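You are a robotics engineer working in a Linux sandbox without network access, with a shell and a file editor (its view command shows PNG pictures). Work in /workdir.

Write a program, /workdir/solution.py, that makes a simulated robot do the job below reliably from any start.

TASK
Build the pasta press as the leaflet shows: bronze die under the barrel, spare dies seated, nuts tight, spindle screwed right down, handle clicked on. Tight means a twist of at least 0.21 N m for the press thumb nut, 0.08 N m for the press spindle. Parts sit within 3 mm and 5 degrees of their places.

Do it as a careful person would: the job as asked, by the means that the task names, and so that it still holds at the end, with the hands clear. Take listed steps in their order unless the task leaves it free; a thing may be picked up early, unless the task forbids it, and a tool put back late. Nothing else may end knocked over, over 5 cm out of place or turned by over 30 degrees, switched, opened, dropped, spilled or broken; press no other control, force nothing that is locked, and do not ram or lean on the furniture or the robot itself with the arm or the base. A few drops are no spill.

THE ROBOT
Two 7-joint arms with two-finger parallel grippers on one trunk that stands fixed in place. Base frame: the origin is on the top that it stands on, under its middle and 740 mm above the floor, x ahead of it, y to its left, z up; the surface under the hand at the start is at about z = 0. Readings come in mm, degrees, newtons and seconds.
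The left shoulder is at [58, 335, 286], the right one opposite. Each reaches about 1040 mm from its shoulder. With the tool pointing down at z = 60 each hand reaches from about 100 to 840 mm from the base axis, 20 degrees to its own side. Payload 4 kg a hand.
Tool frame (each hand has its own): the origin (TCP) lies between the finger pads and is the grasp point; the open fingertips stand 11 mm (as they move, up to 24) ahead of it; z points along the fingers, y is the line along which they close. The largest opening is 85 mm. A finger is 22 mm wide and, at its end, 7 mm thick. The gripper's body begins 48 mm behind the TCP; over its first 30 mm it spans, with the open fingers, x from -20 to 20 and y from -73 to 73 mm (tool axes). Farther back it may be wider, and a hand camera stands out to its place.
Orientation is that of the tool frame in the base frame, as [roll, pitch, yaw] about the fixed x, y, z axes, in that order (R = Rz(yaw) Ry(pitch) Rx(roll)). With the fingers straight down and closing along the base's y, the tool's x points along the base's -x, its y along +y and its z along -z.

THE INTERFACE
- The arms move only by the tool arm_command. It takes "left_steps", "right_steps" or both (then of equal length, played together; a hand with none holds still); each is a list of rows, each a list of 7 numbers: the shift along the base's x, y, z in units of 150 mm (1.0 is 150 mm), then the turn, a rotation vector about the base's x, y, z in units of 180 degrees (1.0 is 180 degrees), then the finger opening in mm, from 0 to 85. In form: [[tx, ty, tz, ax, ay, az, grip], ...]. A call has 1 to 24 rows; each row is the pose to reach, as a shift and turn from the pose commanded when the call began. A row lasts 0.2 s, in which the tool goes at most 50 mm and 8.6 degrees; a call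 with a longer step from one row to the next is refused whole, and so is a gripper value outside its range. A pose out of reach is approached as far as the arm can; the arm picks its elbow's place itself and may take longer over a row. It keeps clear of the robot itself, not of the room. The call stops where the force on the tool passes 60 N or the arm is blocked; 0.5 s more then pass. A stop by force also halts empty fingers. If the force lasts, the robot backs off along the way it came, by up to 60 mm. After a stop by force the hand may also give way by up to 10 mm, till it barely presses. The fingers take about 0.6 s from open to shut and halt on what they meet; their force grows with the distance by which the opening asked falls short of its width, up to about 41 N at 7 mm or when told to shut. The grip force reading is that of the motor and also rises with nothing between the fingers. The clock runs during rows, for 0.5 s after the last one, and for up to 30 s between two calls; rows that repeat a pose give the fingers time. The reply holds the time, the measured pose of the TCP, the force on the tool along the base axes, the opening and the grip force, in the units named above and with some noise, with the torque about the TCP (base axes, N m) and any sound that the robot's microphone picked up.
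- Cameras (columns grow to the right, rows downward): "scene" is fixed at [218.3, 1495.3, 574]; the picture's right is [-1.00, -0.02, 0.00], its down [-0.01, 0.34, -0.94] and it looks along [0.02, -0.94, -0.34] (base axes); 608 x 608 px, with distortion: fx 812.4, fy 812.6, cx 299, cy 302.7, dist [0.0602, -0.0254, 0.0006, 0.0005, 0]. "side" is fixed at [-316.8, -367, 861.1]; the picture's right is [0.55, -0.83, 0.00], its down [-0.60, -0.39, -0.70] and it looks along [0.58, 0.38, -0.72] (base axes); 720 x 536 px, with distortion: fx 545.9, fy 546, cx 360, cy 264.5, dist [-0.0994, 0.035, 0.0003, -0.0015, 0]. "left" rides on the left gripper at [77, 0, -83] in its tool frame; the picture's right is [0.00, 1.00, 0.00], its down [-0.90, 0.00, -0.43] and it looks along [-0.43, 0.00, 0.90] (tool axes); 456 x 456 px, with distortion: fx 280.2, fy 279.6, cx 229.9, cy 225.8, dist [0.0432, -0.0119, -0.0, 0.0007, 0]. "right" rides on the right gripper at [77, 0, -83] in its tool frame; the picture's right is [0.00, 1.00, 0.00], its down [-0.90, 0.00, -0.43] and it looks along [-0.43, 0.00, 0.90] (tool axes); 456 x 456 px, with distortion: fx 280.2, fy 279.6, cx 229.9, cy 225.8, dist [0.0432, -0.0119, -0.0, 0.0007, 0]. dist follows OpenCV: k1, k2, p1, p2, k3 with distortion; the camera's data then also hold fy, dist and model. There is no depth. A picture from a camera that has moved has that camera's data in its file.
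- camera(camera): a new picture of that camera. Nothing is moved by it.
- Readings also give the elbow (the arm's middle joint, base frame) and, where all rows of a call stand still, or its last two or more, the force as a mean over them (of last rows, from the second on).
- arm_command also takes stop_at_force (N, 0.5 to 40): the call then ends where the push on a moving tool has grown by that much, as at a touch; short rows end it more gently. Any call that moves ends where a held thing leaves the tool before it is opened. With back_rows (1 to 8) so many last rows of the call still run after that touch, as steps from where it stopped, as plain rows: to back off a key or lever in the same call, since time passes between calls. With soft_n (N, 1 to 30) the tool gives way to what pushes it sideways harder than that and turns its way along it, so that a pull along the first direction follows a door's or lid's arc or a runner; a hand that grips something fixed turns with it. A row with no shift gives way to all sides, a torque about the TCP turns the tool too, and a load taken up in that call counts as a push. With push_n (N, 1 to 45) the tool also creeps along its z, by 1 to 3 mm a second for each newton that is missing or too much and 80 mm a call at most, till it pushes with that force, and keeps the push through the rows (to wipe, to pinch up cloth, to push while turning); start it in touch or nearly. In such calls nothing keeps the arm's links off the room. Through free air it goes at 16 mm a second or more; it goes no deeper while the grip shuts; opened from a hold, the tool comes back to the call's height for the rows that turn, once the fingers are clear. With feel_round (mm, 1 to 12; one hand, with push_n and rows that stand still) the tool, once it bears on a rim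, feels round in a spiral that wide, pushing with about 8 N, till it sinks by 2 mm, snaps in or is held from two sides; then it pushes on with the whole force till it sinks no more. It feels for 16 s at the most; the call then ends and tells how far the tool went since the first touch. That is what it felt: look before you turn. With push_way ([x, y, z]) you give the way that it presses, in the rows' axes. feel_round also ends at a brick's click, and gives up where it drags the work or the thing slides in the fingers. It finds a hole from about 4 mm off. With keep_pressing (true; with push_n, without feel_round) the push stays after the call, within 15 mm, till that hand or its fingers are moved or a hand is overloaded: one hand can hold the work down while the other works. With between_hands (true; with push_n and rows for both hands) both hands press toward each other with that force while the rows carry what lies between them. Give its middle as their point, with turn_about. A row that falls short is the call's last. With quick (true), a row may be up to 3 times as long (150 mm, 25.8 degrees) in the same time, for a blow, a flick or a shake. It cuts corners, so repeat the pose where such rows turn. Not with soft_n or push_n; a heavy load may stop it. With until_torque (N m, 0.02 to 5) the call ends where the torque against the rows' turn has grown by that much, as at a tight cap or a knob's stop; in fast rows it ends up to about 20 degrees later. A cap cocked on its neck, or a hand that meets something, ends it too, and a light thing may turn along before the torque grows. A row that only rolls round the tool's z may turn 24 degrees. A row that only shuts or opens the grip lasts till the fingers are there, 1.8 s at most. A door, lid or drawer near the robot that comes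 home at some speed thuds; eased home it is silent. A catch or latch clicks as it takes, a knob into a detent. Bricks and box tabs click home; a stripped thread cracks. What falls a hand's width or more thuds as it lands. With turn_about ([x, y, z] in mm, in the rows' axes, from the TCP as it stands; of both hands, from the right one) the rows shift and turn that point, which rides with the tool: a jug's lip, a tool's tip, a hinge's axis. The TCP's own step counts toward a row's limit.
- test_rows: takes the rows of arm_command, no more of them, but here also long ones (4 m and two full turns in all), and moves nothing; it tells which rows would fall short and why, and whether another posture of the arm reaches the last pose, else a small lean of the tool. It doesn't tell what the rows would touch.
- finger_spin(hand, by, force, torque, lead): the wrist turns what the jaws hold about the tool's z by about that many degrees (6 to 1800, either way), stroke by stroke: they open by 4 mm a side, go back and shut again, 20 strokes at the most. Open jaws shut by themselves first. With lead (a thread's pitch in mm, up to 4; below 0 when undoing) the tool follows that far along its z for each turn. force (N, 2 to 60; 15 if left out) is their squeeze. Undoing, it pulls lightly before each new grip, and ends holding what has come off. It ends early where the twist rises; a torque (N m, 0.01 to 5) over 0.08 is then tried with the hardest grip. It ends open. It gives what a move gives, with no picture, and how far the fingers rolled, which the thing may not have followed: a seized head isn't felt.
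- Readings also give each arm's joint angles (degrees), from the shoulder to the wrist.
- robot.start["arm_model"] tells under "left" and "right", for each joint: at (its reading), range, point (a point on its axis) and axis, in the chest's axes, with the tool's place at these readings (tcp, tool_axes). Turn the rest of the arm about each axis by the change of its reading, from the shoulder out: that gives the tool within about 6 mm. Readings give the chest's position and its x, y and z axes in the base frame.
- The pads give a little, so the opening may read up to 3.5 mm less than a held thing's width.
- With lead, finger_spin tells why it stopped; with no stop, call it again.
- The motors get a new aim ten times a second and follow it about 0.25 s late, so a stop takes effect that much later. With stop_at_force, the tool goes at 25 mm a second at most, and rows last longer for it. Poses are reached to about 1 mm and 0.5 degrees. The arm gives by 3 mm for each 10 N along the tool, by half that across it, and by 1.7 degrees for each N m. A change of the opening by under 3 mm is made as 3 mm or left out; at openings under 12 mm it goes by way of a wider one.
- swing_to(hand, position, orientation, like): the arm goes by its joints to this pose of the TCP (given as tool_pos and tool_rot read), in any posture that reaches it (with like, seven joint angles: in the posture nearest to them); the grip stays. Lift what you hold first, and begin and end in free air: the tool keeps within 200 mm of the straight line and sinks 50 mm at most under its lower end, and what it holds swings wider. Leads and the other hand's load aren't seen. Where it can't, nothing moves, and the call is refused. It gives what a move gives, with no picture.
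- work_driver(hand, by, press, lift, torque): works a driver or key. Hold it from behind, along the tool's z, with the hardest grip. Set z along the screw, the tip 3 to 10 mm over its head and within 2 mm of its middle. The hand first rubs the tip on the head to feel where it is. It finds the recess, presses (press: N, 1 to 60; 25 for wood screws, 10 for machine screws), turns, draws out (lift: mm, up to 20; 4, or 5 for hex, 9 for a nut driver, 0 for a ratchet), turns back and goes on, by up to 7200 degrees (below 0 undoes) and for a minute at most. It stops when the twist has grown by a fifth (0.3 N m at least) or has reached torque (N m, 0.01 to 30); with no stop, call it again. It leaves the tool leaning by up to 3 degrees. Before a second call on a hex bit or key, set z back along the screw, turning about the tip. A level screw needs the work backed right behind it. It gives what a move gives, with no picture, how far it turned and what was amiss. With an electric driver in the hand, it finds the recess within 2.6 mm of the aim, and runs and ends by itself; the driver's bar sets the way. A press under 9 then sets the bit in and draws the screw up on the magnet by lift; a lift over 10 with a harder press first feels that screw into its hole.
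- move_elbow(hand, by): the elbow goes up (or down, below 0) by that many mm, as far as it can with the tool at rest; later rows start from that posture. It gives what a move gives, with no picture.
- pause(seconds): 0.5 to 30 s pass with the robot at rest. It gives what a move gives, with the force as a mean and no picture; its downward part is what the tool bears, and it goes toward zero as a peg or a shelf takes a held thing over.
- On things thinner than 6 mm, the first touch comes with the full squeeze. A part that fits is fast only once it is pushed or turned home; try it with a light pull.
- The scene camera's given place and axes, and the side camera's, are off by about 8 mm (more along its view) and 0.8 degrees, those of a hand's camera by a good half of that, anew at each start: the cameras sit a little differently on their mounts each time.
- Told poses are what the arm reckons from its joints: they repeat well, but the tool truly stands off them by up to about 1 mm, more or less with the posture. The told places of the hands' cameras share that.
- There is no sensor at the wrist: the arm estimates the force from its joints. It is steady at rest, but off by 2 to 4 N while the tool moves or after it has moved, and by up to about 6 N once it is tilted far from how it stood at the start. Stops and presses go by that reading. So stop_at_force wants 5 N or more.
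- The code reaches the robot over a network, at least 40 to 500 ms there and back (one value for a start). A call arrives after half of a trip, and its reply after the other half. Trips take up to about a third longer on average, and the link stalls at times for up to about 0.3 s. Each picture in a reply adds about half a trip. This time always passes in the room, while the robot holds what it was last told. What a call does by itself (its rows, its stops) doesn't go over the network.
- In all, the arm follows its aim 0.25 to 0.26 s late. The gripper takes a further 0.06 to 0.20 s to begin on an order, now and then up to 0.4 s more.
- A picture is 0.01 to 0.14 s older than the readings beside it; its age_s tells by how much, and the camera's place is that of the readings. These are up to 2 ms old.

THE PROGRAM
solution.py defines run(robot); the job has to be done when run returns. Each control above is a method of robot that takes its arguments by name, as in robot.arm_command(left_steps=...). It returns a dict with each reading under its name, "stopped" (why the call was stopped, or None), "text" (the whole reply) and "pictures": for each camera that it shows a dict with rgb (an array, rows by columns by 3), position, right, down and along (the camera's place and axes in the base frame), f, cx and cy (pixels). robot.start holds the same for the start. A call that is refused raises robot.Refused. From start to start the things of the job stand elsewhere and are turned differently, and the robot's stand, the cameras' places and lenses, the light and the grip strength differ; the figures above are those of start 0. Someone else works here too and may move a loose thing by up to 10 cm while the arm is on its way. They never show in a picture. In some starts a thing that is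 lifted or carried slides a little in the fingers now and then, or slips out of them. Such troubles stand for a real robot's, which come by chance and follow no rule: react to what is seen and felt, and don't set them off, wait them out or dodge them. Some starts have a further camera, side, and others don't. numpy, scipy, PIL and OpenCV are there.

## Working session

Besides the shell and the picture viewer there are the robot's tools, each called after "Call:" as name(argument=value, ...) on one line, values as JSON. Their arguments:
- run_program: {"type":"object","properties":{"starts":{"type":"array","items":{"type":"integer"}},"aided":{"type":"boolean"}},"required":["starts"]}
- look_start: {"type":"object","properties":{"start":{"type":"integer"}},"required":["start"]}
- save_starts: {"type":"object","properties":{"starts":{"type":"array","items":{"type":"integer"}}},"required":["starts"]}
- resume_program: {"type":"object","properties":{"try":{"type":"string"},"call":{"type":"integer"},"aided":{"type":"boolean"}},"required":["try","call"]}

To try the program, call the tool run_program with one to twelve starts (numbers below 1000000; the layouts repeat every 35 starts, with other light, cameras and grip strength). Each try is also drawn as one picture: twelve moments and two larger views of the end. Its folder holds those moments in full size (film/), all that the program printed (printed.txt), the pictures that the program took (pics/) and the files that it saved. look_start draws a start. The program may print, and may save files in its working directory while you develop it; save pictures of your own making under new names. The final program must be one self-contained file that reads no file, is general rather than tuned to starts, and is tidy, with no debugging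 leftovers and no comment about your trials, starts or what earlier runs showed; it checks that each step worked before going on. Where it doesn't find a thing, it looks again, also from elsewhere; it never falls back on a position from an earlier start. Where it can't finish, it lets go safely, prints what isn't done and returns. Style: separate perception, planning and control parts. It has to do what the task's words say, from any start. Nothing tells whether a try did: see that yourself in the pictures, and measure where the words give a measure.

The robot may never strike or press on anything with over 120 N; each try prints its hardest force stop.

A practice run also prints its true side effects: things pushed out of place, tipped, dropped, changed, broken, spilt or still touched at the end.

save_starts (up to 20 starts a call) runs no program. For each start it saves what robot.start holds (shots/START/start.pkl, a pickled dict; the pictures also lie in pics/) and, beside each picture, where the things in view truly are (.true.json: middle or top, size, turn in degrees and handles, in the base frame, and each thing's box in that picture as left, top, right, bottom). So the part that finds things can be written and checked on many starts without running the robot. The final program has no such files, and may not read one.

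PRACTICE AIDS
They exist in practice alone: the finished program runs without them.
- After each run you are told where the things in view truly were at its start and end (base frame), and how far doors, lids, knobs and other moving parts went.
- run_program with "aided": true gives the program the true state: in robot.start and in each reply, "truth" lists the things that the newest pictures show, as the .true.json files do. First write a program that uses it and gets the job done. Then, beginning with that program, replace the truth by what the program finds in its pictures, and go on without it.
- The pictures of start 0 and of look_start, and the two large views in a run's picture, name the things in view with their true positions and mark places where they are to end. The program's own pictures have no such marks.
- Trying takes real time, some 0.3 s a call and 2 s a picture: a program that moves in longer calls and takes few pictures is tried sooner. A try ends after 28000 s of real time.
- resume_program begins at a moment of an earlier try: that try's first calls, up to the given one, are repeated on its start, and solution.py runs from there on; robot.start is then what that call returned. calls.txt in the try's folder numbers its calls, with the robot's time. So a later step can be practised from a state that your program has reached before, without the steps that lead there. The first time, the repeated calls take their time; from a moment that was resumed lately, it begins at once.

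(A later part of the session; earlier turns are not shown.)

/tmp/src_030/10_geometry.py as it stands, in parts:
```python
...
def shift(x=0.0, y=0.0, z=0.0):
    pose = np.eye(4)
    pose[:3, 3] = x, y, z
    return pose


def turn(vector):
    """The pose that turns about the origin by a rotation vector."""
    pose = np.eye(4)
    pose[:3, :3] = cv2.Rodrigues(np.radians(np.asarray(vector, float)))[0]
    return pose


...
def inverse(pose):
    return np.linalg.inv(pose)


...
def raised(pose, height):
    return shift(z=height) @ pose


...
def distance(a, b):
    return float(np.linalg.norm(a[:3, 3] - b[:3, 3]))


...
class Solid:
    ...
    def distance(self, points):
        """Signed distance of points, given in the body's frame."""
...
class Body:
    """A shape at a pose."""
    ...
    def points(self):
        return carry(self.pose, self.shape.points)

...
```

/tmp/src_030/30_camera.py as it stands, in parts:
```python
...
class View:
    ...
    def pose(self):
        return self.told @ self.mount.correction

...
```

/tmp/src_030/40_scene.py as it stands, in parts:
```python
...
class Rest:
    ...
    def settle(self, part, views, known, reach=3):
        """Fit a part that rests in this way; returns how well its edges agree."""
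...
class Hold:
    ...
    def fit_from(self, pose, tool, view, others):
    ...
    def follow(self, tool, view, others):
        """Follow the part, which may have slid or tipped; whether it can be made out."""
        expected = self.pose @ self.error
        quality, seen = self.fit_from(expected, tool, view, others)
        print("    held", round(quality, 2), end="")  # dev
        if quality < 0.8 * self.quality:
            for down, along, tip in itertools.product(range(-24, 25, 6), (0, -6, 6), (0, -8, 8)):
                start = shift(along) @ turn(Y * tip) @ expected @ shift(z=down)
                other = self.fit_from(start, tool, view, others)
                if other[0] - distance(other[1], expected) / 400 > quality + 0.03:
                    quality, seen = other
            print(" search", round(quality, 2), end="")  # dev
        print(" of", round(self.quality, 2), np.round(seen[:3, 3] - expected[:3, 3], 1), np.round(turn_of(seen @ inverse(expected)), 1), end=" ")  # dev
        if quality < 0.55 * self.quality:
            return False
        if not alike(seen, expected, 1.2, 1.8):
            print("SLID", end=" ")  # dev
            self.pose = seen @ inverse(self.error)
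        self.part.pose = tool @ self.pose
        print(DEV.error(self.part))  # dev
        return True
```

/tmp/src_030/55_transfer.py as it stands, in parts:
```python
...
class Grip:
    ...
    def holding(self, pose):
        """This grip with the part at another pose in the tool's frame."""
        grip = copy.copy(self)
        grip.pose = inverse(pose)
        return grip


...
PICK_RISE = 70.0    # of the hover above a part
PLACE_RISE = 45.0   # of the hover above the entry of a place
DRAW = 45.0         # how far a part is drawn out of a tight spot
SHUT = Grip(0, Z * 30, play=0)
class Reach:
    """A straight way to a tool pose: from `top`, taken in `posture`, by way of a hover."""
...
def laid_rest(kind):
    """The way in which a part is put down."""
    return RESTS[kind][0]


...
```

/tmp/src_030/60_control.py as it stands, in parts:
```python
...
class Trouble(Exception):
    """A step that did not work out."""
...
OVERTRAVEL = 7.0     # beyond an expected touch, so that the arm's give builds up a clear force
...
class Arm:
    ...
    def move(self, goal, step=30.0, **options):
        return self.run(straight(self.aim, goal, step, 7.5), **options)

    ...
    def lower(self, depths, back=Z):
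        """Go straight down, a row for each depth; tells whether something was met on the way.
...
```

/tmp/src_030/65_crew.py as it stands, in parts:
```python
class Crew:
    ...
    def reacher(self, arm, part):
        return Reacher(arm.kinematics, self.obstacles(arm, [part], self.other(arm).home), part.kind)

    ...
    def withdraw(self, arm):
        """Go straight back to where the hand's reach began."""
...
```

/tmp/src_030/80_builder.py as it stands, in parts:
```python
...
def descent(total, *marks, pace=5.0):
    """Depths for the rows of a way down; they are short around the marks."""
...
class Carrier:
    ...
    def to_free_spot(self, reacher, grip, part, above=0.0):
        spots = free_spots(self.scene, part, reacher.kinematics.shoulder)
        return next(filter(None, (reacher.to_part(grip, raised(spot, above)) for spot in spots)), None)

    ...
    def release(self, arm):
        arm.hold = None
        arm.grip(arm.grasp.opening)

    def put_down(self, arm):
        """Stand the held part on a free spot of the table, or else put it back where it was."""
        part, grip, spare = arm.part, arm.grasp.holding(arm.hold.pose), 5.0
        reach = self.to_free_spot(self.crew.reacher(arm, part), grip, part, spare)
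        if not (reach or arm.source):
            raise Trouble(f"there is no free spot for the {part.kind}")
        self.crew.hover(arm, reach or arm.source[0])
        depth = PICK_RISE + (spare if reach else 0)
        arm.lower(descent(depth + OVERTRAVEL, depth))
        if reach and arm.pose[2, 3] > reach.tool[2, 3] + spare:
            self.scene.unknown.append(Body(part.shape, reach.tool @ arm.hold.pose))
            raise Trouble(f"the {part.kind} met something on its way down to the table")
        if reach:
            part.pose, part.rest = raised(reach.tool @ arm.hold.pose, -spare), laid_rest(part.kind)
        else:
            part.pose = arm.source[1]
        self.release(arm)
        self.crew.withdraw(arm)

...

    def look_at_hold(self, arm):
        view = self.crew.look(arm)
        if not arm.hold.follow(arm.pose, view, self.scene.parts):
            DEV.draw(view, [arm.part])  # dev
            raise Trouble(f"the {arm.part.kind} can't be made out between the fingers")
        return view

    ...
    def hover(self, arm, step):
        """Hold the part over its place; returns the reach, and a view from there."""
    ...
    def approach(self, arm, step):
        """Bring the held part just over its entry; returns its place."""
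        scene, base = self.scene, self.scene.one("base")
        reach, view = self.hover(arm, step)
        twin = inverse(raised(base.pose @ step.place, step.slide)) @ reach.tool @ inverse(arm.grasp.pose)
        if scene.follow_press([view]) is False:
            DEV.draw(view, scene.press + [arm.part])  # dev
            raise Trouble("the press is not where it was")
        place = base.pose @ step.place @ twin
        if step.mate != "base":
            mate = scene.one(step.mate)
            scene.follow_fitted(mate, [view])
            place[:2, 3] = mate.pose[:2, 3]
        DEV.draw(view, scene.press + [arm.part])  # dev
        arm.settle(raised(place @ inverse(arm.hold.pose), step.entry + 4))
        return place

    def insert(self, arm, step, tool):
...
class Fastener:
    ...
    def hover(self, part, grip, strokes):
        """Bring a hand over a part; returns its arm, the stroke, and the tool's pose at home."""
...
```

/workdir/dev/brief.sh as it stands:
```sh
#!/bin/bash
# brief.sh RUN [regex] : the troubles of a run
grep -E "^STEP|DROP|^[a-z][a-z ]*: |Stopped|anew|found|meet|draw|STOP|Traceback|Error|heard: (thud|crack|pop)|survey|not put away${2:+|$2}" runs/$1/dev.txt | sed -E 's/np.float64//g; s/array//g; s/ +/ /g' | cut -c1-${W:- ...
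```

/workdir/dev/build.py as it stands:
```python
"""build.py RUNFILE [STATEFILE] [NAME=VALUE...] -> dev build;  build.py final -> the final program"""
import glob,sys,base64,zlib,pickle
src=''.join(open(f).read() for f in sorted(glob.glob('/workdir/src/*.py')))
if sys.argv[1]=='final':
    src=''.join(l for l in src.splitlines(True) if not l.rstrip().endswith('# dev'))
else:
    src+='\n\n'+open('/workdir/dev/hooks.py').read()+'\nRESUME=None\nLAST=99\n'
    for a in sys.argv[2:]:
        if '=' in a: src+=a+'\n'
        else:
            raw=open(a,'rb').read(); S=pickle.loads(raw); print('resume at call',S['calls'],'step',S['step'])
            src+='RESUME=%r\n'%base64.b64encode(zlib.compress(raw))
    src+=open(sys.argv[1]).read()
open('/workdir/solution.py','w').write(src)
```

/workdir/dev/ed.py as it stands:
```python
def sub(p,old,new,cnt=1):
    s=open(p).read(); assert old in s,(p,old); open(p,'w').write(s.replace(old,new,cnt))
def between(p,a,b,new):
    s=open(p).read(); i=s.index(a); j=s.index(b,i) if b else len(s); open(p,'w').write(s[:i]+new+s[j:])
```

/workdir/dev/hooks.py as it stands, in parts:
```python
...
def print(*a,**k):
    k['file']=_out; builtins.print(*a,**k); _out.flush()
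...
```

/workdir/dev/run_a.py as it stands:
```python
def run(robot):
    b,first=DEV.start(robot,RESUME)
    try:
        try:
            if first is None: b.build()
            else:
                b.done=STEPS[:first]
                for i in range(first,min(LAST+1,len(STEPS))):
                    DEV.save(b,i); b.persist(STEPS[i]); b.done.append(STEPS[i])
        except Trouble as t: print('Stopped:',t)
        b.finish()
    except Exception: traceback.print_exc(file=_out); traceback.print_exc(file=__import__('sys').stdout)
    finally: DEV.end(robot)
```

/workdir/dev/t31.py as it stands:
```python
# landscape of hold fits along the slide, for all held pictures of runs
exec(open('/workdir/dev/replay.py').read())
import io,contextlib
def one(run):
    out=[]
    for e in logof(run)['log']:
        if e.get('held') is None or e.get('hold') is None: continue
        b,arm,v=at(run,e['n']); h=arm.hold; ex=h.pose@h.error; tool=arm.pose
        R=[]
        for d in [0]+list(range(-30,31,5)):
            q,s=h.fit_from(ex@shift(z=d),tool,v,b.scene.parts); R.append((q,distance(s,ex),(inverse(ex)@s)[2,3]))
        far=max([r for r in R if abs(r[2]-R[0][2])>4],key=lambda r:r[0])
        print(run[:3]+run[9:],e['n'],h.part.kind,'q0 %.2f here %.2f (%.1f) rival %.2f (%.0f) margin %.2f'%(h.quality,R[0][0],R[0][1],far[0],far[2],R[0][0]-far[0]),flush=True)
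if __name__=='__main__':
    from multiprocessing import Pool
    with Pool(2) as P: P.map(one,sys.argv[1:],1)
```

```bash
cd /workdir && python3 - <<'E'
exec(open('dev/ed.py').read())
S,B='src/40_scene.py','src/80_builder.py'
between(S,'''        if quality < 0.8 * self.quality:
''','''        print(" of", round(self.quality''','''        if quality < 0.8 * self.quality:
            least, slides = quality + 0.03, itertools.product(range(-30, 25, 6), (0, -6, 6), (0, -8, 8))
        else:
            least, slides = quality + 0.08, itertools.product(range(-30, 0, 4), [0], [0])
        for up, along, tip in slides:
            other = self.fit_from(shift(along) @ turn(Y * tip) @ expected @ shift(z=up), tool, view, others)
            merit = other[0] - distance(other[1], expected) / 400
            if merit > least:
                least, (quality, seen) = merit, other
                print(" search", round(quality, 2), end="")  # dev
''')
between(B,'    def put_down(self, arm):','    def look_at_hold','''    def set_on_table(self, arm):
        """Lower the held part onto a free spot of the table; False if there is none.

        Where it bears too early, something is in the way, unless a second spot feels just the same.
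        """
        part, grip, spare, levels = arm.part, arm.grasp.holding(arm.hold.pose), 5.0, []
        while reach := self.to_free_spot(self.crew.reacher(arm, part), grip, part, spare):
            self.crew.hover(arm, reach)
            arm.lower(descent(PICK_RISE + spare + OVERTRAVEL, PICK_RISE + spare))
            level = arm.pose[2, 3] - reach.tool[2, 3]
            if level < spare or any(abs(level - other) < 3 for other in levels):
                part.pose, part.rest = raised(reach.tool @ arm.hold.pose, -spare), laid_rest(part.kind)
                return True
            levels.append(level)
            self.crew.withdraw(arm)
            self.scene.unknown.append(Body(part.shape, reach.tool @ arm.hold.pose))
        return False

    def put_down(self, arm):
        """Leave the held part on a free spot of the table, or else put it back where it was."""
        if not self.set_on_table(arm):
            if not arm.source:
                raise Trouble(f"there is no free spot for the {arm.part.kind}")
            reach, arm.part.pose = arm.source
            self.crew.hover(arm, reach)
            arm.lower(descent(PICK_RISE + OVERTRAVEL, PICK_RISE))
        self.release(arm)
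        self.crew.withdraw(arm)

    def let_go(self, arm):
        """Lower the held part straight down till it meets something, and leave it there."""
        height = max(Body(arm.part.shape, arm.pose @ arm.hold.pose).points[:, 2].min(), 0)
        arm.reach = Reach(raised(arm.aim, -1), raised(arm.aim, max(PICK_RISE - height, 0)), arm.joints)
        arm.lower(descent(height + OVERTRAVEL, height))
        self.release(arm)
        self.crew.withdraw(arm)

''')
sub(B,'''        arm.settle(raised(place @ inverse(arm.hold.pose), step.entry + 4))
        return place
''','''        over = raised(place @ inverse(arm.hold.pose), step.entry + 4)
        arm.move(raised(over, SLIDE), step=15)
        if not arm.lower(descent(SLIDE)):
            arm.settle(over)
        return place
''')
sub('src/55_transfer.py','''DRAW = 45.0 ''','''SLIDE = 30.0        # how far a part may slide down between the fingers
DRAW = 45.0 ''')
E
python3 dev/t30.py | head -5; sed -n '/def approach/,/def place/p' src/80_builder.py
```

```text
    hold 0.42 [-0.2 -0.1  0.2] bias [ 0.4 -0.  -0.1] [0.  2.5 0. ] 
    held 0.48 search 0.72 of 0.42 [15.1 -0.4 15.7] [ 0.1 -2.5  0.1] SLID 
0.3430178165435791
    held 0.48 search 0.79 of 0.42 [14.8  0.1 15.4] [-0. -3. -0.] SLID 
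0.3142573833465576
    def approach(self, arm, step):
        """Bring the held part just over its entry; returns its place."""
        scene, base = self.scene, self.scene.one("base")
        reach, view = self.hover(arm, step)
        twin = inverse(raised(base.pose @ step.place, step.slide)) @ reach.tool @ inverse(arm.grasp.pose)
        if scene.follow_press([view]) is False:
            DEV.draw(view, scene.press + [arm.part])  # dev
            raise Trouble("the press is not where it was")
        place = base.pose @ step.place @ twin
        if step.mate != "base":
            mate = scene.one(step.mate)
            scene.follow_fitted(mate, [view])
            place[:2, 3] = mate.pose[:2, 3]
        DEV.draw(view, scene.press + [arm.part])  # dev
        over = raised(place @ inverse(arm.hold.pose), step.entry + 4)
        arm.move(raised(over, SLIDE), step=15)
        if not arm.lower(descent(SLIDE)):
            arm.settle(over)
        return place

    def insert(self, arm, step, tool):
        """Lower the held part, feeling round where it bears; whether it got to where it belongs."""
        goal, last = tool[2, 3] + step.slide + step.proud, np.inf
        while True:
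            above = arm.pose[2, 3] - goal
            entry = arm.pose[2, 3] - tool[2, 3] - step.entry
            met = arm.lower(descent(above + OVERTRAVEL * (step.slide == 0), entry, above))
            above = arm.pose[2, 3] - goal
            print("    insert", met, "above", round(above, 1), np.round(arm.pose[:2, 3] - tool[:2, 3], 1), arm.reading("ft_force"))  # dev
            if above < 2.2:
                return met or step.slide > 0
            if above > last - 1.0:
                return above < min(5, (step.entry - step.proud) / 2)
            last = above
            arm.push(10, rows=2, feel_round=4)
            print("    feel", round(arm.pose[2, 3] - goal, 1), np.round(arm.pose[:2, 3] - tool[:2, 3], 1))  # dev

    def place(self, arm, step):
```

```bash
cd /workdir && python3 - <<'E'
exec(open('dev/ed.py').read())
sub('src/80_builder.py','''        if not arm.lower(descent(SLIDE)):
            arm.settle(over)
''','''        if arm.lower(descent(SLIDE)):
            over[2, 3] = arm.pose[2, 3] + 4
        arm.settle(over)
''')
E
python3 dev/build.py dev/run_a.py; python3 -c "compile(open('/workdir/solution.py').read(),'s','exec')"
```

```text
(no output)
```

Call:
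run_program(starts=[59,107,108,109,110,111,112,113], aided=true)

```text
start 59: the program ran to its end; ended at 3107 s after 1262 calls; force stops 0; side effects: none; picture: runs/031_start59/film.png
truly, at the start (base frame, mm): pasta press base middle [272.0, 84.0, 110.0], turned -86.0 degrees; catch dish middle [513.0, 406.0, 12.0], turned 84.0 degrees; white die middle [202.0, -136.0, 8.0], turned 145.0 degrees; red die middle [150.0, -267.0, 8.0], turned 162.0 degrees; short press column middle [503.0, -168.0, 31.0], turned 112.0 degrees; long press column middle [385.0, -182.0, 60.0], turned -90.0 degrees; short press column middle [552.0, -272.0, 31.0], turned 60.0 degrees; long press column middle [385.0, -237.0, 60.0], turned -90.0 degrees; die plate middle [311.0, 340.0, 6.0], turned -122.0 degrees; bronze die middle [63.0, -169.0, 8.0], turned 22.0 degrees; press barrel middle [309.0, 522.0, 32.0], turned 0.0 degrees; press piston middle [391.0, -5.0, 38.0], turned -89.0 degrees; press bridge middle [93.0, 164.0, 11.0], turned -106.0 degrees; press thumb nut middle [278.0, -61.0, 8.0], turned -150.0 degrees; press thumb nut middle [279.0, -222.0, 8.0], turned -177.0 degrees; press spindle middle [304.0, -319.0, 12.0], turned -38.0 degrees
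truly, at the end (base frame, mm): pasta press base middle [272.0, 84.0, 110.0], turned -85.0 degrees; catch dish middle [297.0, 86.0, 28.0], turned -85.0 degrees; white die middle [227.0, 130.0, 24.0], turned -74.0 degrees; red die middle [235.0, 32.0, 24.0], turned 113.0 degrees; short press column middle [292.0, 158.0, 47.0], turned 71.0 degrees; long press column middle [292.0, 158.0, 140.0], turned -45.0 degrees; short press column middle [302.0, 14.0, 47.0], turned 173.0 degrees; long press column middle [303.0, 15.0, 140.0], turned 95.0 degrees; die plate middle [296.0, 87.0, 84.0], turned 94.0 degrees; bronze die middle [297.0, 86.0, 92.0], turned 72.0 degrees; press barrel middle [297.0, 86.0, 122.0], turned -85.0 degrees; press piston middle [297.0, 85.0, 137.0], turned -85.0 degrees; press bridge middle [297.0, 86.0, 201.0], turned 95.0 degrees; press thumb nut middle [291.0, 158.0, 209.0], turned -105.0 degrees; press thumb nut middle [303.0, 15.0, 209.0], turned -124.0 degrees; press spindle middle [297.0, 86.0, 223.0], turned 33.0 degrees
The pasta press is built.

start 107: the program ran to its end; ended at 2484 s after 1102 calls; force stops 0; side effects: none; picture: runs/031_start107/film.png
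truly, at the start (base frame, mm): pasta press base middle [291.0, 24.0, 110.0], turned -13.0 degrees; catch dish middle [500.0, 372.0, 12.0], turned 173.0 degrees; white die middle [151.0, -123.0, 8.0], turned -144.0 degrees; red die middle [175.0, -385.0, 8.0], turned -91.0 degrees; short press column middle [454.0, -97.0, 31.0], turned -157.0 degrees; long press column middle [451.0, -272.0, 60.0], turned -89.0 degrees; short press column middle [491.0, -48.0, 31.0], turned 64.0 degrees; long press column middle [452.0, -327.0, 60.0], turned -89.0 degrees; die plate middle [215.0, 233.0, 6.0], turned 38.0 degrees; bronze die middle [129.0, -239.0, 8.0], turned -136.0 degrees; press barrel middle [357.0, 340.0, 32.0], turned 137.0 degrees; press piston middle [257.0, -209.0, 38.0], turned 116.0 degrees; press bridge middle [356.0, 524.0, 11.0], turned -125.0 degrees; press thumb nut middle [229.0, -103.0, 8.0], turned 148.0 degrees; press thumb nut middle [345.0, -118.0, 8.0], turned -82.0 degrees; press spindle middle [405.0, -433.0, 15.0], turned -74.0 degrees
truly, at the end (base frame, mm): pasta press base middle [291.0, 25.0, 110.0], turned -13.0 degrees; catch dish middle [297.0, 49.0, 28.0], turned -12.0 degrees; white die middle [236.0, -4.0, 24.0], turned -170.0 degrees; red die middle [329.0, -25.0, 24.0], turned -87.0 degrees; short press column middle [226.0, 64.0, 47.0], turned -8.0 degrees; long press column middle [227.0, 64.0, 140.0], turned 143.0 degrees; short press column middle [367.0, 34.0, 47.0], turned 35.0 degrees; long press column middle [368.0, 33.0, 140.0], turned 127.0 degrees; die plate middle [297.0, 49.0, 84.0], turned -12.0 degrees; bronze die middle [297.0, 50.0, 92.0], turned -167.0 degrees; press barrel middle [297.0, 51.0, 122.0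], turned -85.0 degrees; press piston middle [297.0, 51.0, 137.0], turned 132.0 degrees; press bridge middle [297.0, 48.0, 201.0], turned 167.0 degrees; press thumb nut middle [227.0, 65.0, 209.0], turned -61.0 degrees; press thumb nut middle [367.0, 33.0, 209.0], turned -105.0 degrees; press spindle middle [297.0, 48.0, 223.0], turned -72.0 degrees
The pasta press is built.

start 108: the program ran to its end; ended at 3062 s after 1094 calls; force stops 0; side effects: none; picture: runs/031_start108/film.png
truly, at the start (base frame, mm): pasta press base middle [265.0, 139.0, 110.0], turned -17.0 degrees; catch dish middle [442.0, 329.0, 12.0], turned 58.0 degrees; white die middle [189.0, -50.0, 8.0], turned 42.0 degrees; red die middle [69.0, -178.0, 8.0], turned 19.0 degrees; short press column middle [446.0, -35.0, 41.0], turned -106.0 degrees; long press column middle [455.0, -104.0, 60.0], turned -85.0 degrees; short press column middle [261.0, -302.0, 31.0], turned -142.0 degrees; long press column middle [460.0, -158.0, 60.0], turned -85.0 degrees; die plate middle [305.0, 507.0, 6.0], turned 175.0 degrees; bronze die middle [268.0, -62.0, 8.0], turned -97.0 degrees; press barrel middle [234.0, 312.0, 32.0], turned 141.0 degrees; press piston middle [416.0, -322.0, 38.0], turned 31.0 degrees; press bridge middle [345.0, 365.0, 11.0], turned -95.0 degrees; press thumb nut middle [380.0, -15.0, 8.0], turned 91.0 degrees; press thumb nut middle [334.0, -66.0, 8.0], turned -97.0 degrees; press spindle middle [334.0, -191.0, 12.0], turned -72.0 degrees
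truly, at the end (base frame, mm): pasta press base middle [265.0, 139.0, 110.0], turned -17.0 degrees; catch dish middle [273.0, 162.0, 28.0], turned -17.0 degrees; white die middle [207.0, 113.0, 24.0], turned 55.0 degrees; red die middle [300.0, 86.0, 24.0], turned 38.0 degrees; short press column middle [341.0, 142.0, 47.0], turned 101.0 degrees; long press column middle [204.0, 185.0, 140.0], turned 62.0 degrees; short press column middle [203.0, 185.0, 47.0], turned 139.0 degrees; long press column middle [341.0, 141.0, 140.0], turned -35.0 degrees; die plate middle [272.0, 164.0, 84.0], turned -17.0 degrees; bronze die middle [273.0, 163.0, 92.0], turned 96.0 degrees; press barrel middle [273.0, 163.0, 122.0], turned 27.0 degrees; press piston middle [273.0, 163.0, 137.0], turned 134.0 degrees; press bridge middle [272.0, 162.0, 201.0], turned 163.0 degrees; press thumb nut middle [204.0, 184.0, 209.0], turned 82.0 degrees; press thumb nut middle [341.0, 142.0, 209.0], turned -123.0 degrees; press spindle middle [272.0, 162.0, 223.0], turned 119.0 degrees
The pasta press is built.

start 109: the program ran to its end; ended at 2097 s after 897 calls; force stops 0; side effects: none; picture: runs/031_start109/film.png
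truly, at the start (base frame, mm): pasta press base middle [249.0, -6.0, 110.0], turned 104.0 degrees; catch dish middle [416.0, 113.0, 12.0], turned -178.0 degrees; white die middle [170.0, -170.0, 8.0], turned 55.0 degrees; red die middle [98.0, -221.0, 8.0], turned 26.0 degrees; short press column middle [243.0, -325.0, 31.0], turned -74.0 degrees; long press column middle [389.0, -319.0, 60.0], turned -85.0 degrees; short press column middle [515.0, -311.0, 31.0], turned -73.0 degrees; long press column middle [393.0, -374.0, 60.0], turned -85.0 degrees; die plate middle [279.0, 318.0, 6.0], turned 107.0 degrees; bronze die middle [188.0, -295.0, 8.0], turned -122.0 degrees; press barrel middle [464.0, 264.0, 32.0], turned -176.0 degrees; press piston middle [194.0, -426.0, 38.0], turned -13.0 degrees; press bridge middle [93.0, -85.0, 11.0], turned 91.0 degrees; press thumb nut middle [252.0, -187.0, 8.0], turned 53.0 degrees; press thumb nut middle [318.0, -266.0, 8.0], turned -96.0 degrees; press spindle middle [361.0, -415.0, 16.0], turned 80.0 degrees
truly, at the end (base frame, mm): pasta press base middle [249.0, -6.0, 110.0], turned 104.0 degrees; catch dish middle [225.0, -13.0, 28.0], turned -76.0 degrees; white die middle [301.0, -43.0, 24.0], turned -6.0 degrees; red die middle [278.0, 51.0, 24.0], turned -19.0 degrees; short press column middle [207.0, 58.0, 47.0], turned 60.0 degrees; long press column middle [208.0, 58.0, 140.0], turned -10.0 degrees; short press column middle [242.0, -82.0, 47.0], turned 121.0 degrees; long press column middle [242.0, -82.0, 140.0], turned -27.0 degrees; die plate middle [225.0, -12.0, 84.0], turned -76.0 degrees; press barrel middle [225.0, -13.0, 122.0], turned 138.0 degrees; press piston middle [226.0, -13.0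, 137.0], turned -134.0 degrees; press bridge middle [225.0, -11.0, 201.0], turned 105.0 degrees; press thumb nut middle [242.0, -82.0, 209.0], turned -79.0 degrees; press thumb nut middle [208.0, 58.0, 209.0], turned 102.0 degrees; press spindle middle [225.0, -11.0, 223.0], turned -35.0 degrees; press handle middle [225.0, -11.0, 273.0], turned 104.0 degrees
The pasta press is built.

start 110: the program ran to its end; ended at 2235 s after 973 calls; force stops 0; side effects: none; picture: runs/031_start110/film.png
truly, at the start (base frame, mm): pasta press base middle [332.0, 38.0, 110.0], turned -90.0 degrees; catch dish middle [451.0, 346.0, 12.0], turned 78.0 degrees; white die middle [208.0, -78.0, 8.0], turned 131.0 degrees; red die middle [140.0, -253.0, 8.0], turned -136.0 degrees; short press column middle [427.0, -317.0, 31.0], turned -111.0 degrees; long press column middle [486.0, -136.0, 60.0], turned -103.0 degrees; short press column middle [454.0, 23.0, 10.0], turned 52.0 degrees; long press column middle [474.0, -189.0, 60.0], turned -103.0 degrees; die plate middle [135.0, 91.0, 6.0], turned -74.0 degrees; bronze die middle [232.0, -153.0, 8.0], turned -162.0 degrees; press barrel middle [299.0, 402.0, 32.0], turned 73.0 degrees; press piston middle [357.0, -444.0, 38.0], turned -145.0 degrees; press bridge middle [360.0, 250.0, 11.0], turned -84.0 degrees; press thumb nut middle [349.0, -117.0, 8.0], turned -73.0 degrees; press thumb nut middle [315.0, -183.0, 8.0], turned 104.0 degrees; press spindle middle [376.0, -231.0, 12.0], turned 64.0 degrees
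truly, at the end (base frame, mm): pasta press base middle [332.0, 38.0, 110.0], turned -90.0 degrees; catch dish middle [357.0, 38.0, 28.0], turned -90.0 degrees; white die middle [290.0, 86.0, 24.0], turned 75.0 degrees; red die middle [290.0, -10.0, 24.0], turned 180.0 degrees; short press column middle [357.0, 111.0, 47.0], turned 130.0 degrees; long press column middle [357.0, -33.0, 140.0], turned -73.0 degrees; short press column middle [357.0, -33.0, 47.0], turned 120.0 degrees; long press column middle [357.0, 110.0, 140.0], turned -148.0 degrees; die plate middle [357.0, 39.0, 84.0], turned -90.0 degrees; bronze die middle [357.0, 39.0, 92.0], turned -146.0 degrees; press barrel middle [357.0, 38.0, 122.0], turned 178.0 degrees; press piston middle [357.0, 39.0, 137.0], turned -145.0 degrees; press bridge middle [357.0, 39.0, 201.0], turned -90.0 degrees; press thumb nut middle [357.0, -34.0, 209.0], turned -140.0 degrees; press thumb nut middle [357.0, 110.0, 209.0], turned 41.0 degrees; press spindle middle [357.0, 39.0, 223.0], turned -139.0 degrees
The pasta press is built.

start 111: the program ran to its end; ended at 1909 s after 883 calls; force stops 0; side effects: none; picture: runs/031_start111/film.png
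truly, at the start (base frame, mm): pasta press base middle [282.0, 188.0, 110.0], turned -90.0 degrees; catch dish middle [139.0, 232.0, 12.0], turned -96.0 degrees; white die middle [217.0, 25.0, 8.0], turned 51.0 degrees; red die middle [313.0, -201.0, 8.0], turned 133.0 degrees; short press column middle [513.0, -196.0, 31.0], turned 122.0 degrees; long press column middle [405.0, -40.0, 60.0], turned -94.0 degrees; short press column middle [167.0, 123.0, 31.0], turned 48.0 degrees; long press column middle [402.0, -95.0, 60.0], turned -94.0 degrees; die plate middle [138.0, 450.0, 6.0], turned -8.0 degrees; bronze die middle [98.0, -52.0, 8.0], turned 94.0 degrees; press barrel middle [368.0, 589.0, 32.0], turned -15.0 degrees; press piston middle [-1.0, -105.0, 38.0], turned 65.0 degrees; press bridge middle [213.0, 352.0, 11.0], turned -16.0 degrees; press thumb nut middle [338.0, 13.0, 8.0], turned -94.0 degrees; press thumb nut middle [222.0, -81.0, 8.0], turned 146.0 degrees; press spindle middle [434.0, -309.0, 12.0], turned 166.0 degrees
truly, at the end (base frame, mm): pasta press base middle [282.0, 188.0, 110.0], turned -90.0 degrees; catch dish middle [308.0, 189.0, 28.0], turned -90.0 degrees; white die middle [242.0, 236.0, 24.0], turned -20.0 degrees; red die middle [241.0, 139.0, 24.0], turned 61.0 degrees; short press column middle [307.0, 117.0, 47.0], turned -27.0 degrees; long press column middle [307.0, 261.0, 140.0], turned 35.0 degrees; short press column middle [307.0, 261.0, 47.0], turned -161.0 degrees; long press column middle [307.0, 117.0, 140.0], turned 43.0 degrees; die plate middle [307.0, 188.0, 84.0], turned -90.0 degrees; bronze die middle [308.0, 188.0, 92.0], turned 109.0 degrees; press barrel middle [309.0, 188.0, 122.0], turned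 45.0 degrees; press piston middle [309.0, 189.0, 137.0], turned -100.0 degrees; press bridge middle [307.0, 189.0, 201.0], turned 90.0 degrees; press thumb nut middle [307.0, 116.0, 209.0], turned 153.0 degrees; press thumb nut middle [307.0, 260.0, 209.0], turned -22.0 degrees; press spindle middle [307.0, 189.0, 223.0], turned -149.0 degrees
The pasta press is built.

start 112: the program ran to its end; ended at 2067 s after 916 calls; force stops 0; side effects: none; picture: runs/031_start112/film.png
truly, at the start (base frame, mm): pasta press base middle [215.0, -26.0, 110.0], turned 96.0 degrees; catch dish middle [471.0, 396.0, 12.0], turned 92.0 degrees; white die middle [90.0, -64.0, 8.0], turned 51.0 degrees; red die middle [200.0, -246.0, 8.0], turned -85.0 degrees; short press column middle [348.0, 13.0, 31.0], turned -23.0 degrees; long press column middle [464.0, -248.0, 60.0], turned -93.0 degrees; short press column middle [492.0, -442.0, 31.0], turned 167.0 degrees; long press column middle [461.0, -303.0, 60.0], turned -93.0 degrees; die plate middle [129.0, 193.0, 6.0], turned 6.0 degrees; bronze die middle [87.0, -241.0, 8.0], turned 44.0 degrees; press barrel middle [272.0, 210.0, 32.0], turned 157.0 degrees; press piston middle [269.0, -336.0, 38.0], turned 15.0 degrees; press bridge middle [408.0, 216.0, 11.0], turned -105.0 degrees; press thumb nut middle [241.0, -184.0, 8.0], turned -128.0 degrees; press thumb nut middle [293.0, -173.0, 8.0], turned 157.0 degrees; press spindle middle [406.0, -323.0, 15.0], turned -149.0 degrees
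truly, at the end (base frame, mm): pasta press base middle [214.0, -25.0, 110.0], turned 96.0 degrees; catch dish middle [189.0, -28.0, 28.0], turned 96.0 degrees; white die middle [261.0, -69.0, 24.0], turned 90.0 degrees; red die middle [250.0, 27.0, 24.0], turned 163.0 degrees; short press column middle [196.0, -99.0, 47.0], turned -96.0 degrees; long press column middle [182.0, 44.0, 140.0], turned -42.0 degrees; short press column middle [182.0, 44.0, 47.0], turned 40.0 degrees; long press column middle [196.0, -100.0, 140.0], turned 93.0 degrees; die plate middle [189.0, -29.0, 84.0], turned 96.0 degrees; bronze die middle [189.0, -28.0, 92.0], turned -70.0 degrees; press barrel middle [189.0, -28.0, 122.0], turned -1.0 degrees; press piston middle [188.0, -28.0, 137.0], turned 126.0 degrees; press bridge middle [189.0, -27.0, 201.0], turned -84.0 degrees; press thumb nut middle [197.0, -100.0, 209.0], turned 72.0 degrees; press thumb nut middle [182.0, 44.0, 209.0], turned -30.0 degrees; press spindle middle [189.0, -27.0, 223.0], turned 22.0 degrees
The pasta press is built.

start 113: the program ran to its end; ended at 2045 s after 915 calls; force stops 0; side effects: none; picture: runs/031_start113/film.png
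truly, at the start (base frame, mm): pasta press base middle [352.0, -45.0, 110.0], turned -100.0 degrees; catch dish middle [469.0, 155.0, 12.0], turned 122.0 degrees; white die middle [280.0, -201.0, 8.0], turned -71.0 degrees; red die middle [314.0, -523.0, 8.0], turned 12.0 degrees; short press column middle [182.0, -249.0, 31.0], turned 148.0 degrees; long press column middle [436.0, -374.0, 60.0], turned -95.0 degrees; short press column middle [247.0, -259.0, 31.0], turned 154.0 degrees; long press column middle [431.0, -429.0, 60.0], turned -95.0 degrees; die plate middle [188.0, 176.0, 6.0], turned 154.0 degrees; bronze die middle [308.0, -361.0, 8.0], turned 29.0 degrees; press barrel middle [376.0, 286.0, 32.0], turned 21.0 degrees; press piston middle [530.0, -423.0, 38.0], turned -142.0 degrees; press bridge middle [205.0, -54.0, 11.0], turned -88.0 degrees; press thumb nut middle [410.0, -194.0, 8.0], turned 108.0 degrees; press thumb nut middle [341.0, -221.0, 8.0], turned -69.0 degrees; press spindle middle [441.0, -556.0, 12.0], turned -128.0 degrees
truly, at the end (base frame, mm): pasta press base middle [352.0, -45.0, 110.0], turned -100.0 degrees; catch dish middle [377.0, -49.0, 28.0], turned -100.0 degrees; white die middle [321.0, 10.0, 24.0], turned -65.0 degrees; red die middle [303.0, -86.0, 24.0], turned 78.0 degrees; short press column middle [364.0, -120.0, 47.0], turned -118.0 degrees; long press column middle [365.0, -121.0, 140.0], turned 138.0 degrees; short press column middle [390.0, 21.0, 47.0], turned 86.0 degrees; long press column middle [389.0, 22.0, 140.0], turned -40.0 degrees; die plate middle [377.0, -49.0, 84.0], turned 80.0 degrees; bronze die middle [378.0, -49.0, 92.0], turned -102.0 degrees; press barrel middle [378.0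, -49.0, 122.0], turned 11.0 degrees; press piston middle [379.0, -49.0, 137.0], turned -92.0 degrees; press bridge middle [377.0, -50.0, 201.0], turned -99.0 degrees; press thumb nut middle [389.0, 22.0, 209.0], turned 93.0 degrees; press thumb nut middle [365.0, -120.0, 209.0], turned -87.0 degrees; press spindle middle [377.0, -50.0, 223.0], turned 123.0 degrees
The pasta press is built.
```

```bash
cd /workdir; for s in 59 107 108 109 110 111 112 113; do echo "== $s"; W=130 dev/brief.sh 031_start$s "search|feel [0-9]" | grep -v REFUSED | grep -v "^survey \[\]"; done
```

```text
== 59
STEP white die 173.3 call 53
white die: the fingers missed the white die
 found [('white die', ([ 127., -181., 8.]), 0.64, 'err[-0.9 -0.2 -0.5]')] lacks []
 anew [(0, 0, 10.1), (0, 0, 10.1), (1, 0, 0.0)] [ 127. -181. 8.] err[-1.1 0.1 -0.5]
 feel 3.6 [ 0.2 -1.5]
 feel 3.4 [ 0. -2.5]
 feel 2.4 [ 0. -1.9]
white die: the white die doesn't go in
 found [] lacks []
STEP red die 511.9 call 203
 STOP 264 arm_command stopped in row 2 (left hand): it sank and bears again, or is held from two sides; the commanded pose is now 
 feel 3.3 [-2.5 -0.8]
 feel 2.9 [-1.5 1.2]
 feel 3.1 [-1.2 0. ]
 feel 3.0 [-1.3 0. ]
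 STOP 297 arm_command stopped in row 6 (left hand): the held thing left the tool; 
red die: the red die has slipped out of the fingers
 found [('red die', ([235., 31., 24.]), 0.0, 'err[-11.5 7.5 -4.5]')] lacks []
 anew [(0, 4, 3.4), (0, 19, 10.1), (1, 5, 3.3)] [245. 23. 27.] err[-0.8 -1.1 -1.2]
STEP dish 886.1 call 362
 STOP 379 arm_command stopped in row 6 (left hand): the held thing left the tool; 
dish: the dish has slipped out of the fingers
 found [('dish', ([505., 410., 12.]), 0.56, 'err[-0.4 -1.1 0. ] yaw0.2')] lacks []
 anew [(1, 0, 12.4), (1, 0, 12.4), (3, 0, 12.4)] [505. 410. 12.] err[-0.3 -0.8 0. ] yaw0.1
 STOP 432 arm_command stopped in row 2 (left hand): it sank and bears again, or is held from two sides; the commanded pose is now 
 feel 2.8 [-1.5 0.1]
 feel 2.3 [ 1.2 -0.9]
STEP short column 1193.5 call 488
STEP die plate 1265.9 call 524
 STOP 542 swing_to stopped (left hand): the held thing left the tool; 
die plate: the die plate has slipped out of the fingers
 found [('die plate', ([319., 353., 6.]), 0.49, 'err[-0.2 0. -0. ] yaw-0.2')] lacks []
 anew [(0, 0, 12.6), (0, 0, 12.6), (1, 0, 12.6)] [319. 353. 6.] err[-0.4 -0.1 -0. ] yaw0.0
 STOP 580 arm_command stopped in row 5 (left hand): the held thing left the tool; 
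die plate: the die plate has slipped out of the fingers
 found [('die plate', ([318., 353., 6.]), 0.49, 'err[-0.4 -0.6 -0. ] yaw-0.3')] lacks []
 anew [(0, 0, 12.9), (0, 0, 12.9), (1, 0, 13.0)] [318. 353. 6.] err[-0.4 -0.9 0. ] yaw-0.2
 STOP 633 arm_command stopped in row 2 (left hand): it sank and bears again, or is held from two sides; the commanded pose is now 
 feel 107.0 [0. 2.7]
STEP long column 1742.7 call 738
 STOP 769 arm_command stopped in row 2 (left hand): it sank and bears again, or is held from two sides; the commanded pose is now 
STEP bridge 1882.6 call 808
 STOP 828 arm_command stopped in row 6 (right hand): the held thing left the tool; 
bridge: the bridge has slipped out of the fingers
 found [('bridge', ([ 95., 163., 11.]), 0.5, 'err[ 0.1 -0.6 0. ] yaw-0.4')] lacks []
 anew [(0, 0, 9.0), (0, 0, 9.0), (1, 0, 8.9)] [ 95. 164. 11.] err[-0. -0.5 0. ] yaw-0.3
STEP nut 2088.5 call 891
 STOP 993 finger_spin the twist at the wrist rose to the torque asked for
STEP nut 2394.5 call 1002
 STOP 1095 finger_spin the twist at the wrist rose to the torque asked for
STEP spindle 2690.9 call 1104
 held 0.48 search 0.58 of 0.47 [ 2. -0.2 -2.7] [-0. 0.7 -0. ] SLID err[-1.3 -1.8 2.2] tilt1
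 STOP 1200 finger_spin the twist at the wrist rose to the torque asked for
== 107
STEP white die 170.1 call 53
 STOP 88 arm_command stopped in row 2 (left hand): it sank and bears again, or is held from two sides; the commanded pose is now t
 feel 0.9 [1.9 1.5]
STEP red die 249.2 call 94
 STOP 133 swing_to stopped (left hand): the held thing left the tool; 
red die: the red die has slipped out of the fingers
 found [('red die', ([ 360., -248., 8.]), 0.5, 'err[ 0.7 -0.4 -0.5]')] lacks []
 anew [(0, 0, 5.1), (0, 0, 6.4), (1, 0, 0.0)] [ 360. -247. 8.] err[ 0.8 0.6 -0.5]
 STOP 171 arm_command stopped in row 6 (left hand): the held thing left the tool; 
red die: the red die has slipped out of the fingers
 found [('red die', ([ 361., -260., 8.]), 0.51, 'err[ 1. 1.3 -0.5]')] lacks []
 anew [(0, 0, 5.1), (0, 0, 5.2), (1, 0, 0.0)] [ 361. -260. 8.] err[ 1.1 1.1 -0.5]
 feel 2.2 [-1.8 2.5]
STEP dish 559.1 call 233
 feel 4.2 [ 0.7 -1.9]
 feel 3.5 [0.9 0.4]
dish: the dish can't be taken to its place
 found [] lacks []
STEP short column 764.2 call 329
STEP die plate 893.3 call 401
 STOP 419 arm_command stopped in row 5 (right hand): the held thing left the tool; 
die plate: the die plate has slipped out of the fingers
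 found [('die plate', ([217., 232., 6.]), 0.56, 'err[1.4 0.4 0. ] yaw0.0')] lacks []
 anew [(0, 0, 13.4), (0, 0, 13.4), (1, 0, 13.4)] [217. 232. 6.] err[0.9 0.3 0. ] yaw0.2
 STOP 476 arm_command stopped in row 2 (right hand): it sank and bears again, or is held from two sides; the commanded pose is now
 feel 112.3 [ 1. -0.7]
 STOP 479 arm_command stopped in row 2 (right hand): it sank and bears again, or is held from two sides; the commanded pose is now
 feel 107.1 [ 0.2 -1.7]
 feel 26.5 [-0.5 -1.7]
STEP bridge 1429.1 call 676
 STOP 706 arm_command stopped in row 2 (left hand): it sank and bears again, or is held from two sides; the commanded pose is now 
STEP nut 1489.1 call 712
 STOP 808 finger_spin the twist at the wrist rose to the torque asked for
STEP nut 1773.2 call 814
 STOP 917 finger_spin the twist at the wrist rose to the torque asked for
STEP spindle 2053.4 call 923
spindle: the spindle is not where it was
 found [('spindle', ([ 407., -437., 16.]), 0.32, 'err[ 1.3 -2.6 0.8] tilt92')] lacks []
 anew [(1, 2, 6.1), (0, 1, 6.1), (1, 1, 6.1)] [ 406. -434. 16.] err[-0.2 -0.5 0.5] tilt92
 STOP 1036 finger_spin the twist at the wrist rose to the torque asked for
== 108
STEP red die 247.1 call 84
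red die: the fingers missed the red die
 found [('red die', ([ 102., -246., 8.]), 0.5, 'err[-1.1 0.1 -0.5]'), ('short column', ([ 309., -197., 24.]), 0.14, 'err[ 48.4 104
 anew [(0, 0, 6.0), (0, 0, 6.1), (1, 0, 0.0)] [ 101. -246. 8.] err[-1.6 0.3 -0.5]
 anew [(2, 15, 0.0), (1, 13, 2.7), (2, 6, 2.2)] [ 414. -320. 44.] err[152.7 -18.3 13.1]
 found [] lacks ['short column']
STEP short column 630.1 call 222
 feel 124.2 [-1.8 2.5]
STEP short column 719.8 call 258
short column: no hand could take the short column as it lay
 found [] lacks ['short column']
 found [('short column', ([446., -35., 41.]), 0.49, 'err[-0.2 -0.3 0. ]')] lacks []
 anew [(1, 10, 7.2), (1, 10, 7.2), (0, 9, 8.1)] [446. -35. 40.] err[ 0.2 -0. -1.1]
 feel 122.7 [-2.8 3.6]
STEP die plate 946.7 call 339
 STOP 357 swing_to stopped (left hand): the held thing left the tool; 
die plate: the die plate has slipped out of the fingers
 found [('die plate', ([314., 494., 6.]), 0.63, 'err[-0.2 -0.7 0. ] yaw-0.5')] lacks []
 anew [(0, 0, 17.8), (0, 0, 17.8), (1, 0, 17.8)] [314. 495. 6.] err[-0.3 -0.4 0. ] yaw-0.4
 feel 44.0 [-1.5 2.9]
STEP bronze die 1159.8 call 415
 STOP 433 swing_to stopped (left hand): the held thing left the tool; 
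bronze die: the bronze die has slipped out of the fingers
 found [('bronze die', ([281., -30., 8.]), 0.46, 'err[-2.2 0.3 -0.5]')] lacks []
 anew [(0, 0, 4.3), (0, 0, 4.7), (1, 0, 0.0)] [282. -30. 8.] err[-1. -0.2 -0.5]
STEP barrel 1364.4 call 495
 STOP 511 arm_command stopped in row 5 (right hand): the held thing left the tool; 
barrel: the barrel has slipped out of the fingers
 found [('barrel', ([234., 310., 32.]), 0.63, 'err[-0.8 0.2 0. ]')] lacks []
 anew [(0, 0, 13.6), (0, 0, 13.6), (2, 0, 3.8)] [234. 310. 32.] err[-0.9 0.4 0. ]
STEP long column 1705.8 call 636
 STOP 649 arm_command stopped in row 4 (right hand): the held thing left the tool; 
long column: the long column has slipped out of the fingers
 found [('long column', ([ 460., -158., 60.]), 0.34, 'err[-0.4 0.2 0. ]')] lacks []
 anew [(1, 9, 7.9), (1, 9, 7.5), (0, 2, 5.7)] [ 460. -158. 59.] err[-0. 0.4 -1.1]
STEP bridge 1886.8 call 708
 STOP 739 arm_command stopped in row 2 (left hand): it sank and bears again, or is held from two sides; the commanded pose is now 
 feel 0.6 [-3.9 -0. ]
STEP nut 1964.7 call 745
 STOP 841 finger_spin the twist at the wrist rose to the torque asked for
STEP nut 2302.2 call 850
 STOP 937 finger_spin the twist at the wrist rose to the torque asked for
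STEP spindle 2675.9 call 946
 STOP 1036 finger_spin the twist at the wrist rose to the torque asked for
== 109
STEP short column 377.6 call 181
 feel 123.3 [ 3.1 -2.6]
STEP short column 447.7 call 218
 feel 124.3 [ 3.5 -0.8]
STEP die plate 513.2 call 254
 feel 28.2 [ 0.2 -1.7]
STEP nut 1009.7 call 545
 STOP 639 finger_spin the twist at the wrist rose to the torque asked for
STEP nut 1349.4 call 648
 STOP 736 finger_spin the twist at the wrist rose to the torque asked for
STEP spindle 1698.7 call 744
 STOP 831 finger_spin the twist at the wrist rose to the torque asked for
STEP handle 2009.8 call 837
 STOP 869 arm_command stopped in row 2 (left hand): it sank and bears again, or is held from two sides; the commanded pose is now 
== 110
STEP white die 174.8 call 53
 feel 3.3 [0.5 0.2]
 feel 4.3 [0.7 0.7]
white die: the white die doesn't go in
 found [] lacks []
 feel 1.5 [ 0.4 -1.2]
STEP red die 421.1 call 170
 feel 2.1 [-1.7 1.3]
STEP short column 641.5 call 267
STEP nut 1239.1 call 588
 STOP 621 arm_command stopped in row 2 (left hand): it sank and bears again, or is held from two sides; the commanded pose is now 
 STOP 692 finger_spin the twist at the wrist rose to the torque asked for
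STEP nut 1542.6 call 701
 STOP 798 finger_spin the twist at the wrist rose to the torque asked for
STEP spindle 1831.4 call 807
 STOP 904 finger_spin the twist at the wrist rose to the torque asked for
== 111
STEP white die 160.1 call 54
 feel 0.9 [ 0.9 -1.6]
STEP red die 245.8 call 94
 feel 2.3 [-2.5 -1.3]
STEP short column 390.2 call 168
STEP die plate 512.7 call 242
 feel 23.8 [-0. -1.2]
STEP bridge 894.4 call 472
 STOP 507 arm_command stopped in row 2 (right hand): it sank and bears again, or is held from two sides; the commanded pose is now
STEP nut 966.5 call 513
 STOP 612 finger_spin the twist at the wrist rose to the torque asked for
STEP nut 1250.3 call 618
 STOP 721 finger_spin the twist at the wrist rose to the torque asked for
STEP spindle 1520.3 call 727
 STOP 821 finger_spin the twist at the wrist rose to the torque asked for
== 112
STEP white die 167.8 call 54
white die: the fingers missed the white die
 found [('white die', ([ 27., -112., 8.]), 0.66, 'err[-1.5 0.1 -0.5]')] lacks []
 anew [(0, 0, 9.2), (0, 0, 9.2), (1, 0, 0.5)] [ 27. -112. 8.] err[-1.2 0.1 -0.5]
STEP red die 328.9 call 127
 feel 1.8 [-1.1 0.3]
STEP short column 509.5 call 238
 feel 93.9 [-2.8 -1. ]
STEP nut 1033.2 call 543
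 STOP 650 finger_spin the twist at the wrist rose to the torque asked for
STEP nut 1393.0 call 656
 STOP 749 finger_spin the twist at the wrist rose to the torque asked for
STEP spindle 1672.5 call 758
 STOP 853 finger_spin the twist at the wrist rose to the torque asked for
== 113
STEP white die 173.9 call 55
 STOP 94 arm_command stopped in row 2 (left hand): it sank and bears again, or is held from two sides; the commanded pose is now t
 feel 2.6 [0.1 0.2]
 feel 2.2 [ 0.6 -0.9]
STEP long column 828.8 call 422
 feel 49.4 [ 1.8 -2.2]
STEP long column 896.5 call 458
 feel 49.1 [-0.4 0.4]
STEP nut 1031.1 call 529
 STOP 637 finger_spin the twist at the wrist rose to the torque asked for
STEP nut 1328.9 call 646
 STOP 748 finger_spin the twist at the wrist rose to the torque asked for
STEP spindle 1619.9 call 757
 STOP 851 finger_spin the twist at the wrist rose to the torque asked for
```

```bash
cd /workdir && ls -la runs/031*/log.pkl | wc -l; python3 dev/t31.py 031_start{59,107,108,109,110,111,112,113} > /tmp/a.out 2>&1; wc -l /tmp/a.out; awk '{print $NF, $0}' /tmp/a.out | sort -n | head -24 | cut -d' ' -f2-
```

```text
8
165 /tmp/a.out
031107 49 dish q0 0.73 here 0.71 (2.5) rival 0.79 (-3) margin -0.08
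031108 41 dish q0 0.66 here 0.62 (0.3) rival 0.67 (5) margin -0.05
03159 73 dish q0 0.60 here 0.63 (2.7) rival 0.67 (3) margin -0.05
03159 120 long column q0 0.52 here 0.64 (1.9) rival 0.68 (-8) margin -0.04
031107 51 dish q0 0.73 here 0.62 (2.1) rival 0.65 (-7) margin -0.02
03159 72 dish q0 0.60 here 0.54 (0.8) rival 0.56 (-5) margin -0.02
031112 36 dish q0 0.66 here 0.64 (0.4) rival 0.65 (6) margin -0.01
031109 30 dish q0 0.80 here 0.75 (0.7) rival 0.74 (5) margin 0.01
031109 90 handle q0 0.53 here 0.51 (0.6) rival 0.49 (-7) margin 0.02
031113 30 dish q0 0.74 here 0.68 (0.4) rival 0.66 (5) margin 0.02
031111 29 dish q0 0.73 here 0.70 (0.3) rival 0.67 (5) margin 0.03
03159 157 handle q0 0.37 here 0.48 (2.2) rival 0.45 (-4) margin 0.03
031107 50 dish q0 0.73 here 0.74 (1.9) rival 0.70 (-4) margin 0.04
031107 57 dish q0 0.71 here 0.70 (0.3) rival 0.66 (6) margin 0.04
03159 74 dish q0 0.60 here 0.61 (2.6) rival 0.58 (3) margin 0.04
031110 41 dish q0 0.70 here 0.72 (0.8) rival 0.68 (6) margin 0.05
03159 29 white die q0 0.63 here 0.61 (2.5) rival 0.56 (-12) margin 0.05
031111 86 handle q0 0.64 here 0.68 (0.7) rival 0.61 (-6) margin 0.07
031107 126 spindle q0 0.49 here 0.53 (1.0) rival 0.44 (5) margin 0.09
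031112 93 handle q0 0.52 here 0.66 (1.0) rival 0.57 (-4) margin 0.09
031107 88 barrel q0 0.59 here 0.59 (0.7) rival 0.49 (-5) margin 0.10
031112 66 long column q0 0.79 here 0.64 (1.8) rival 0.54 (9) margin 0.10
031111 51 barrel q0 0.59 here 0.65 (0.4) rival 0.53 (-4) margin 0.11
031112 62 piston q0 0.70 here 0.50 (0.4) rival 0.39 (5) margin 0.11
```

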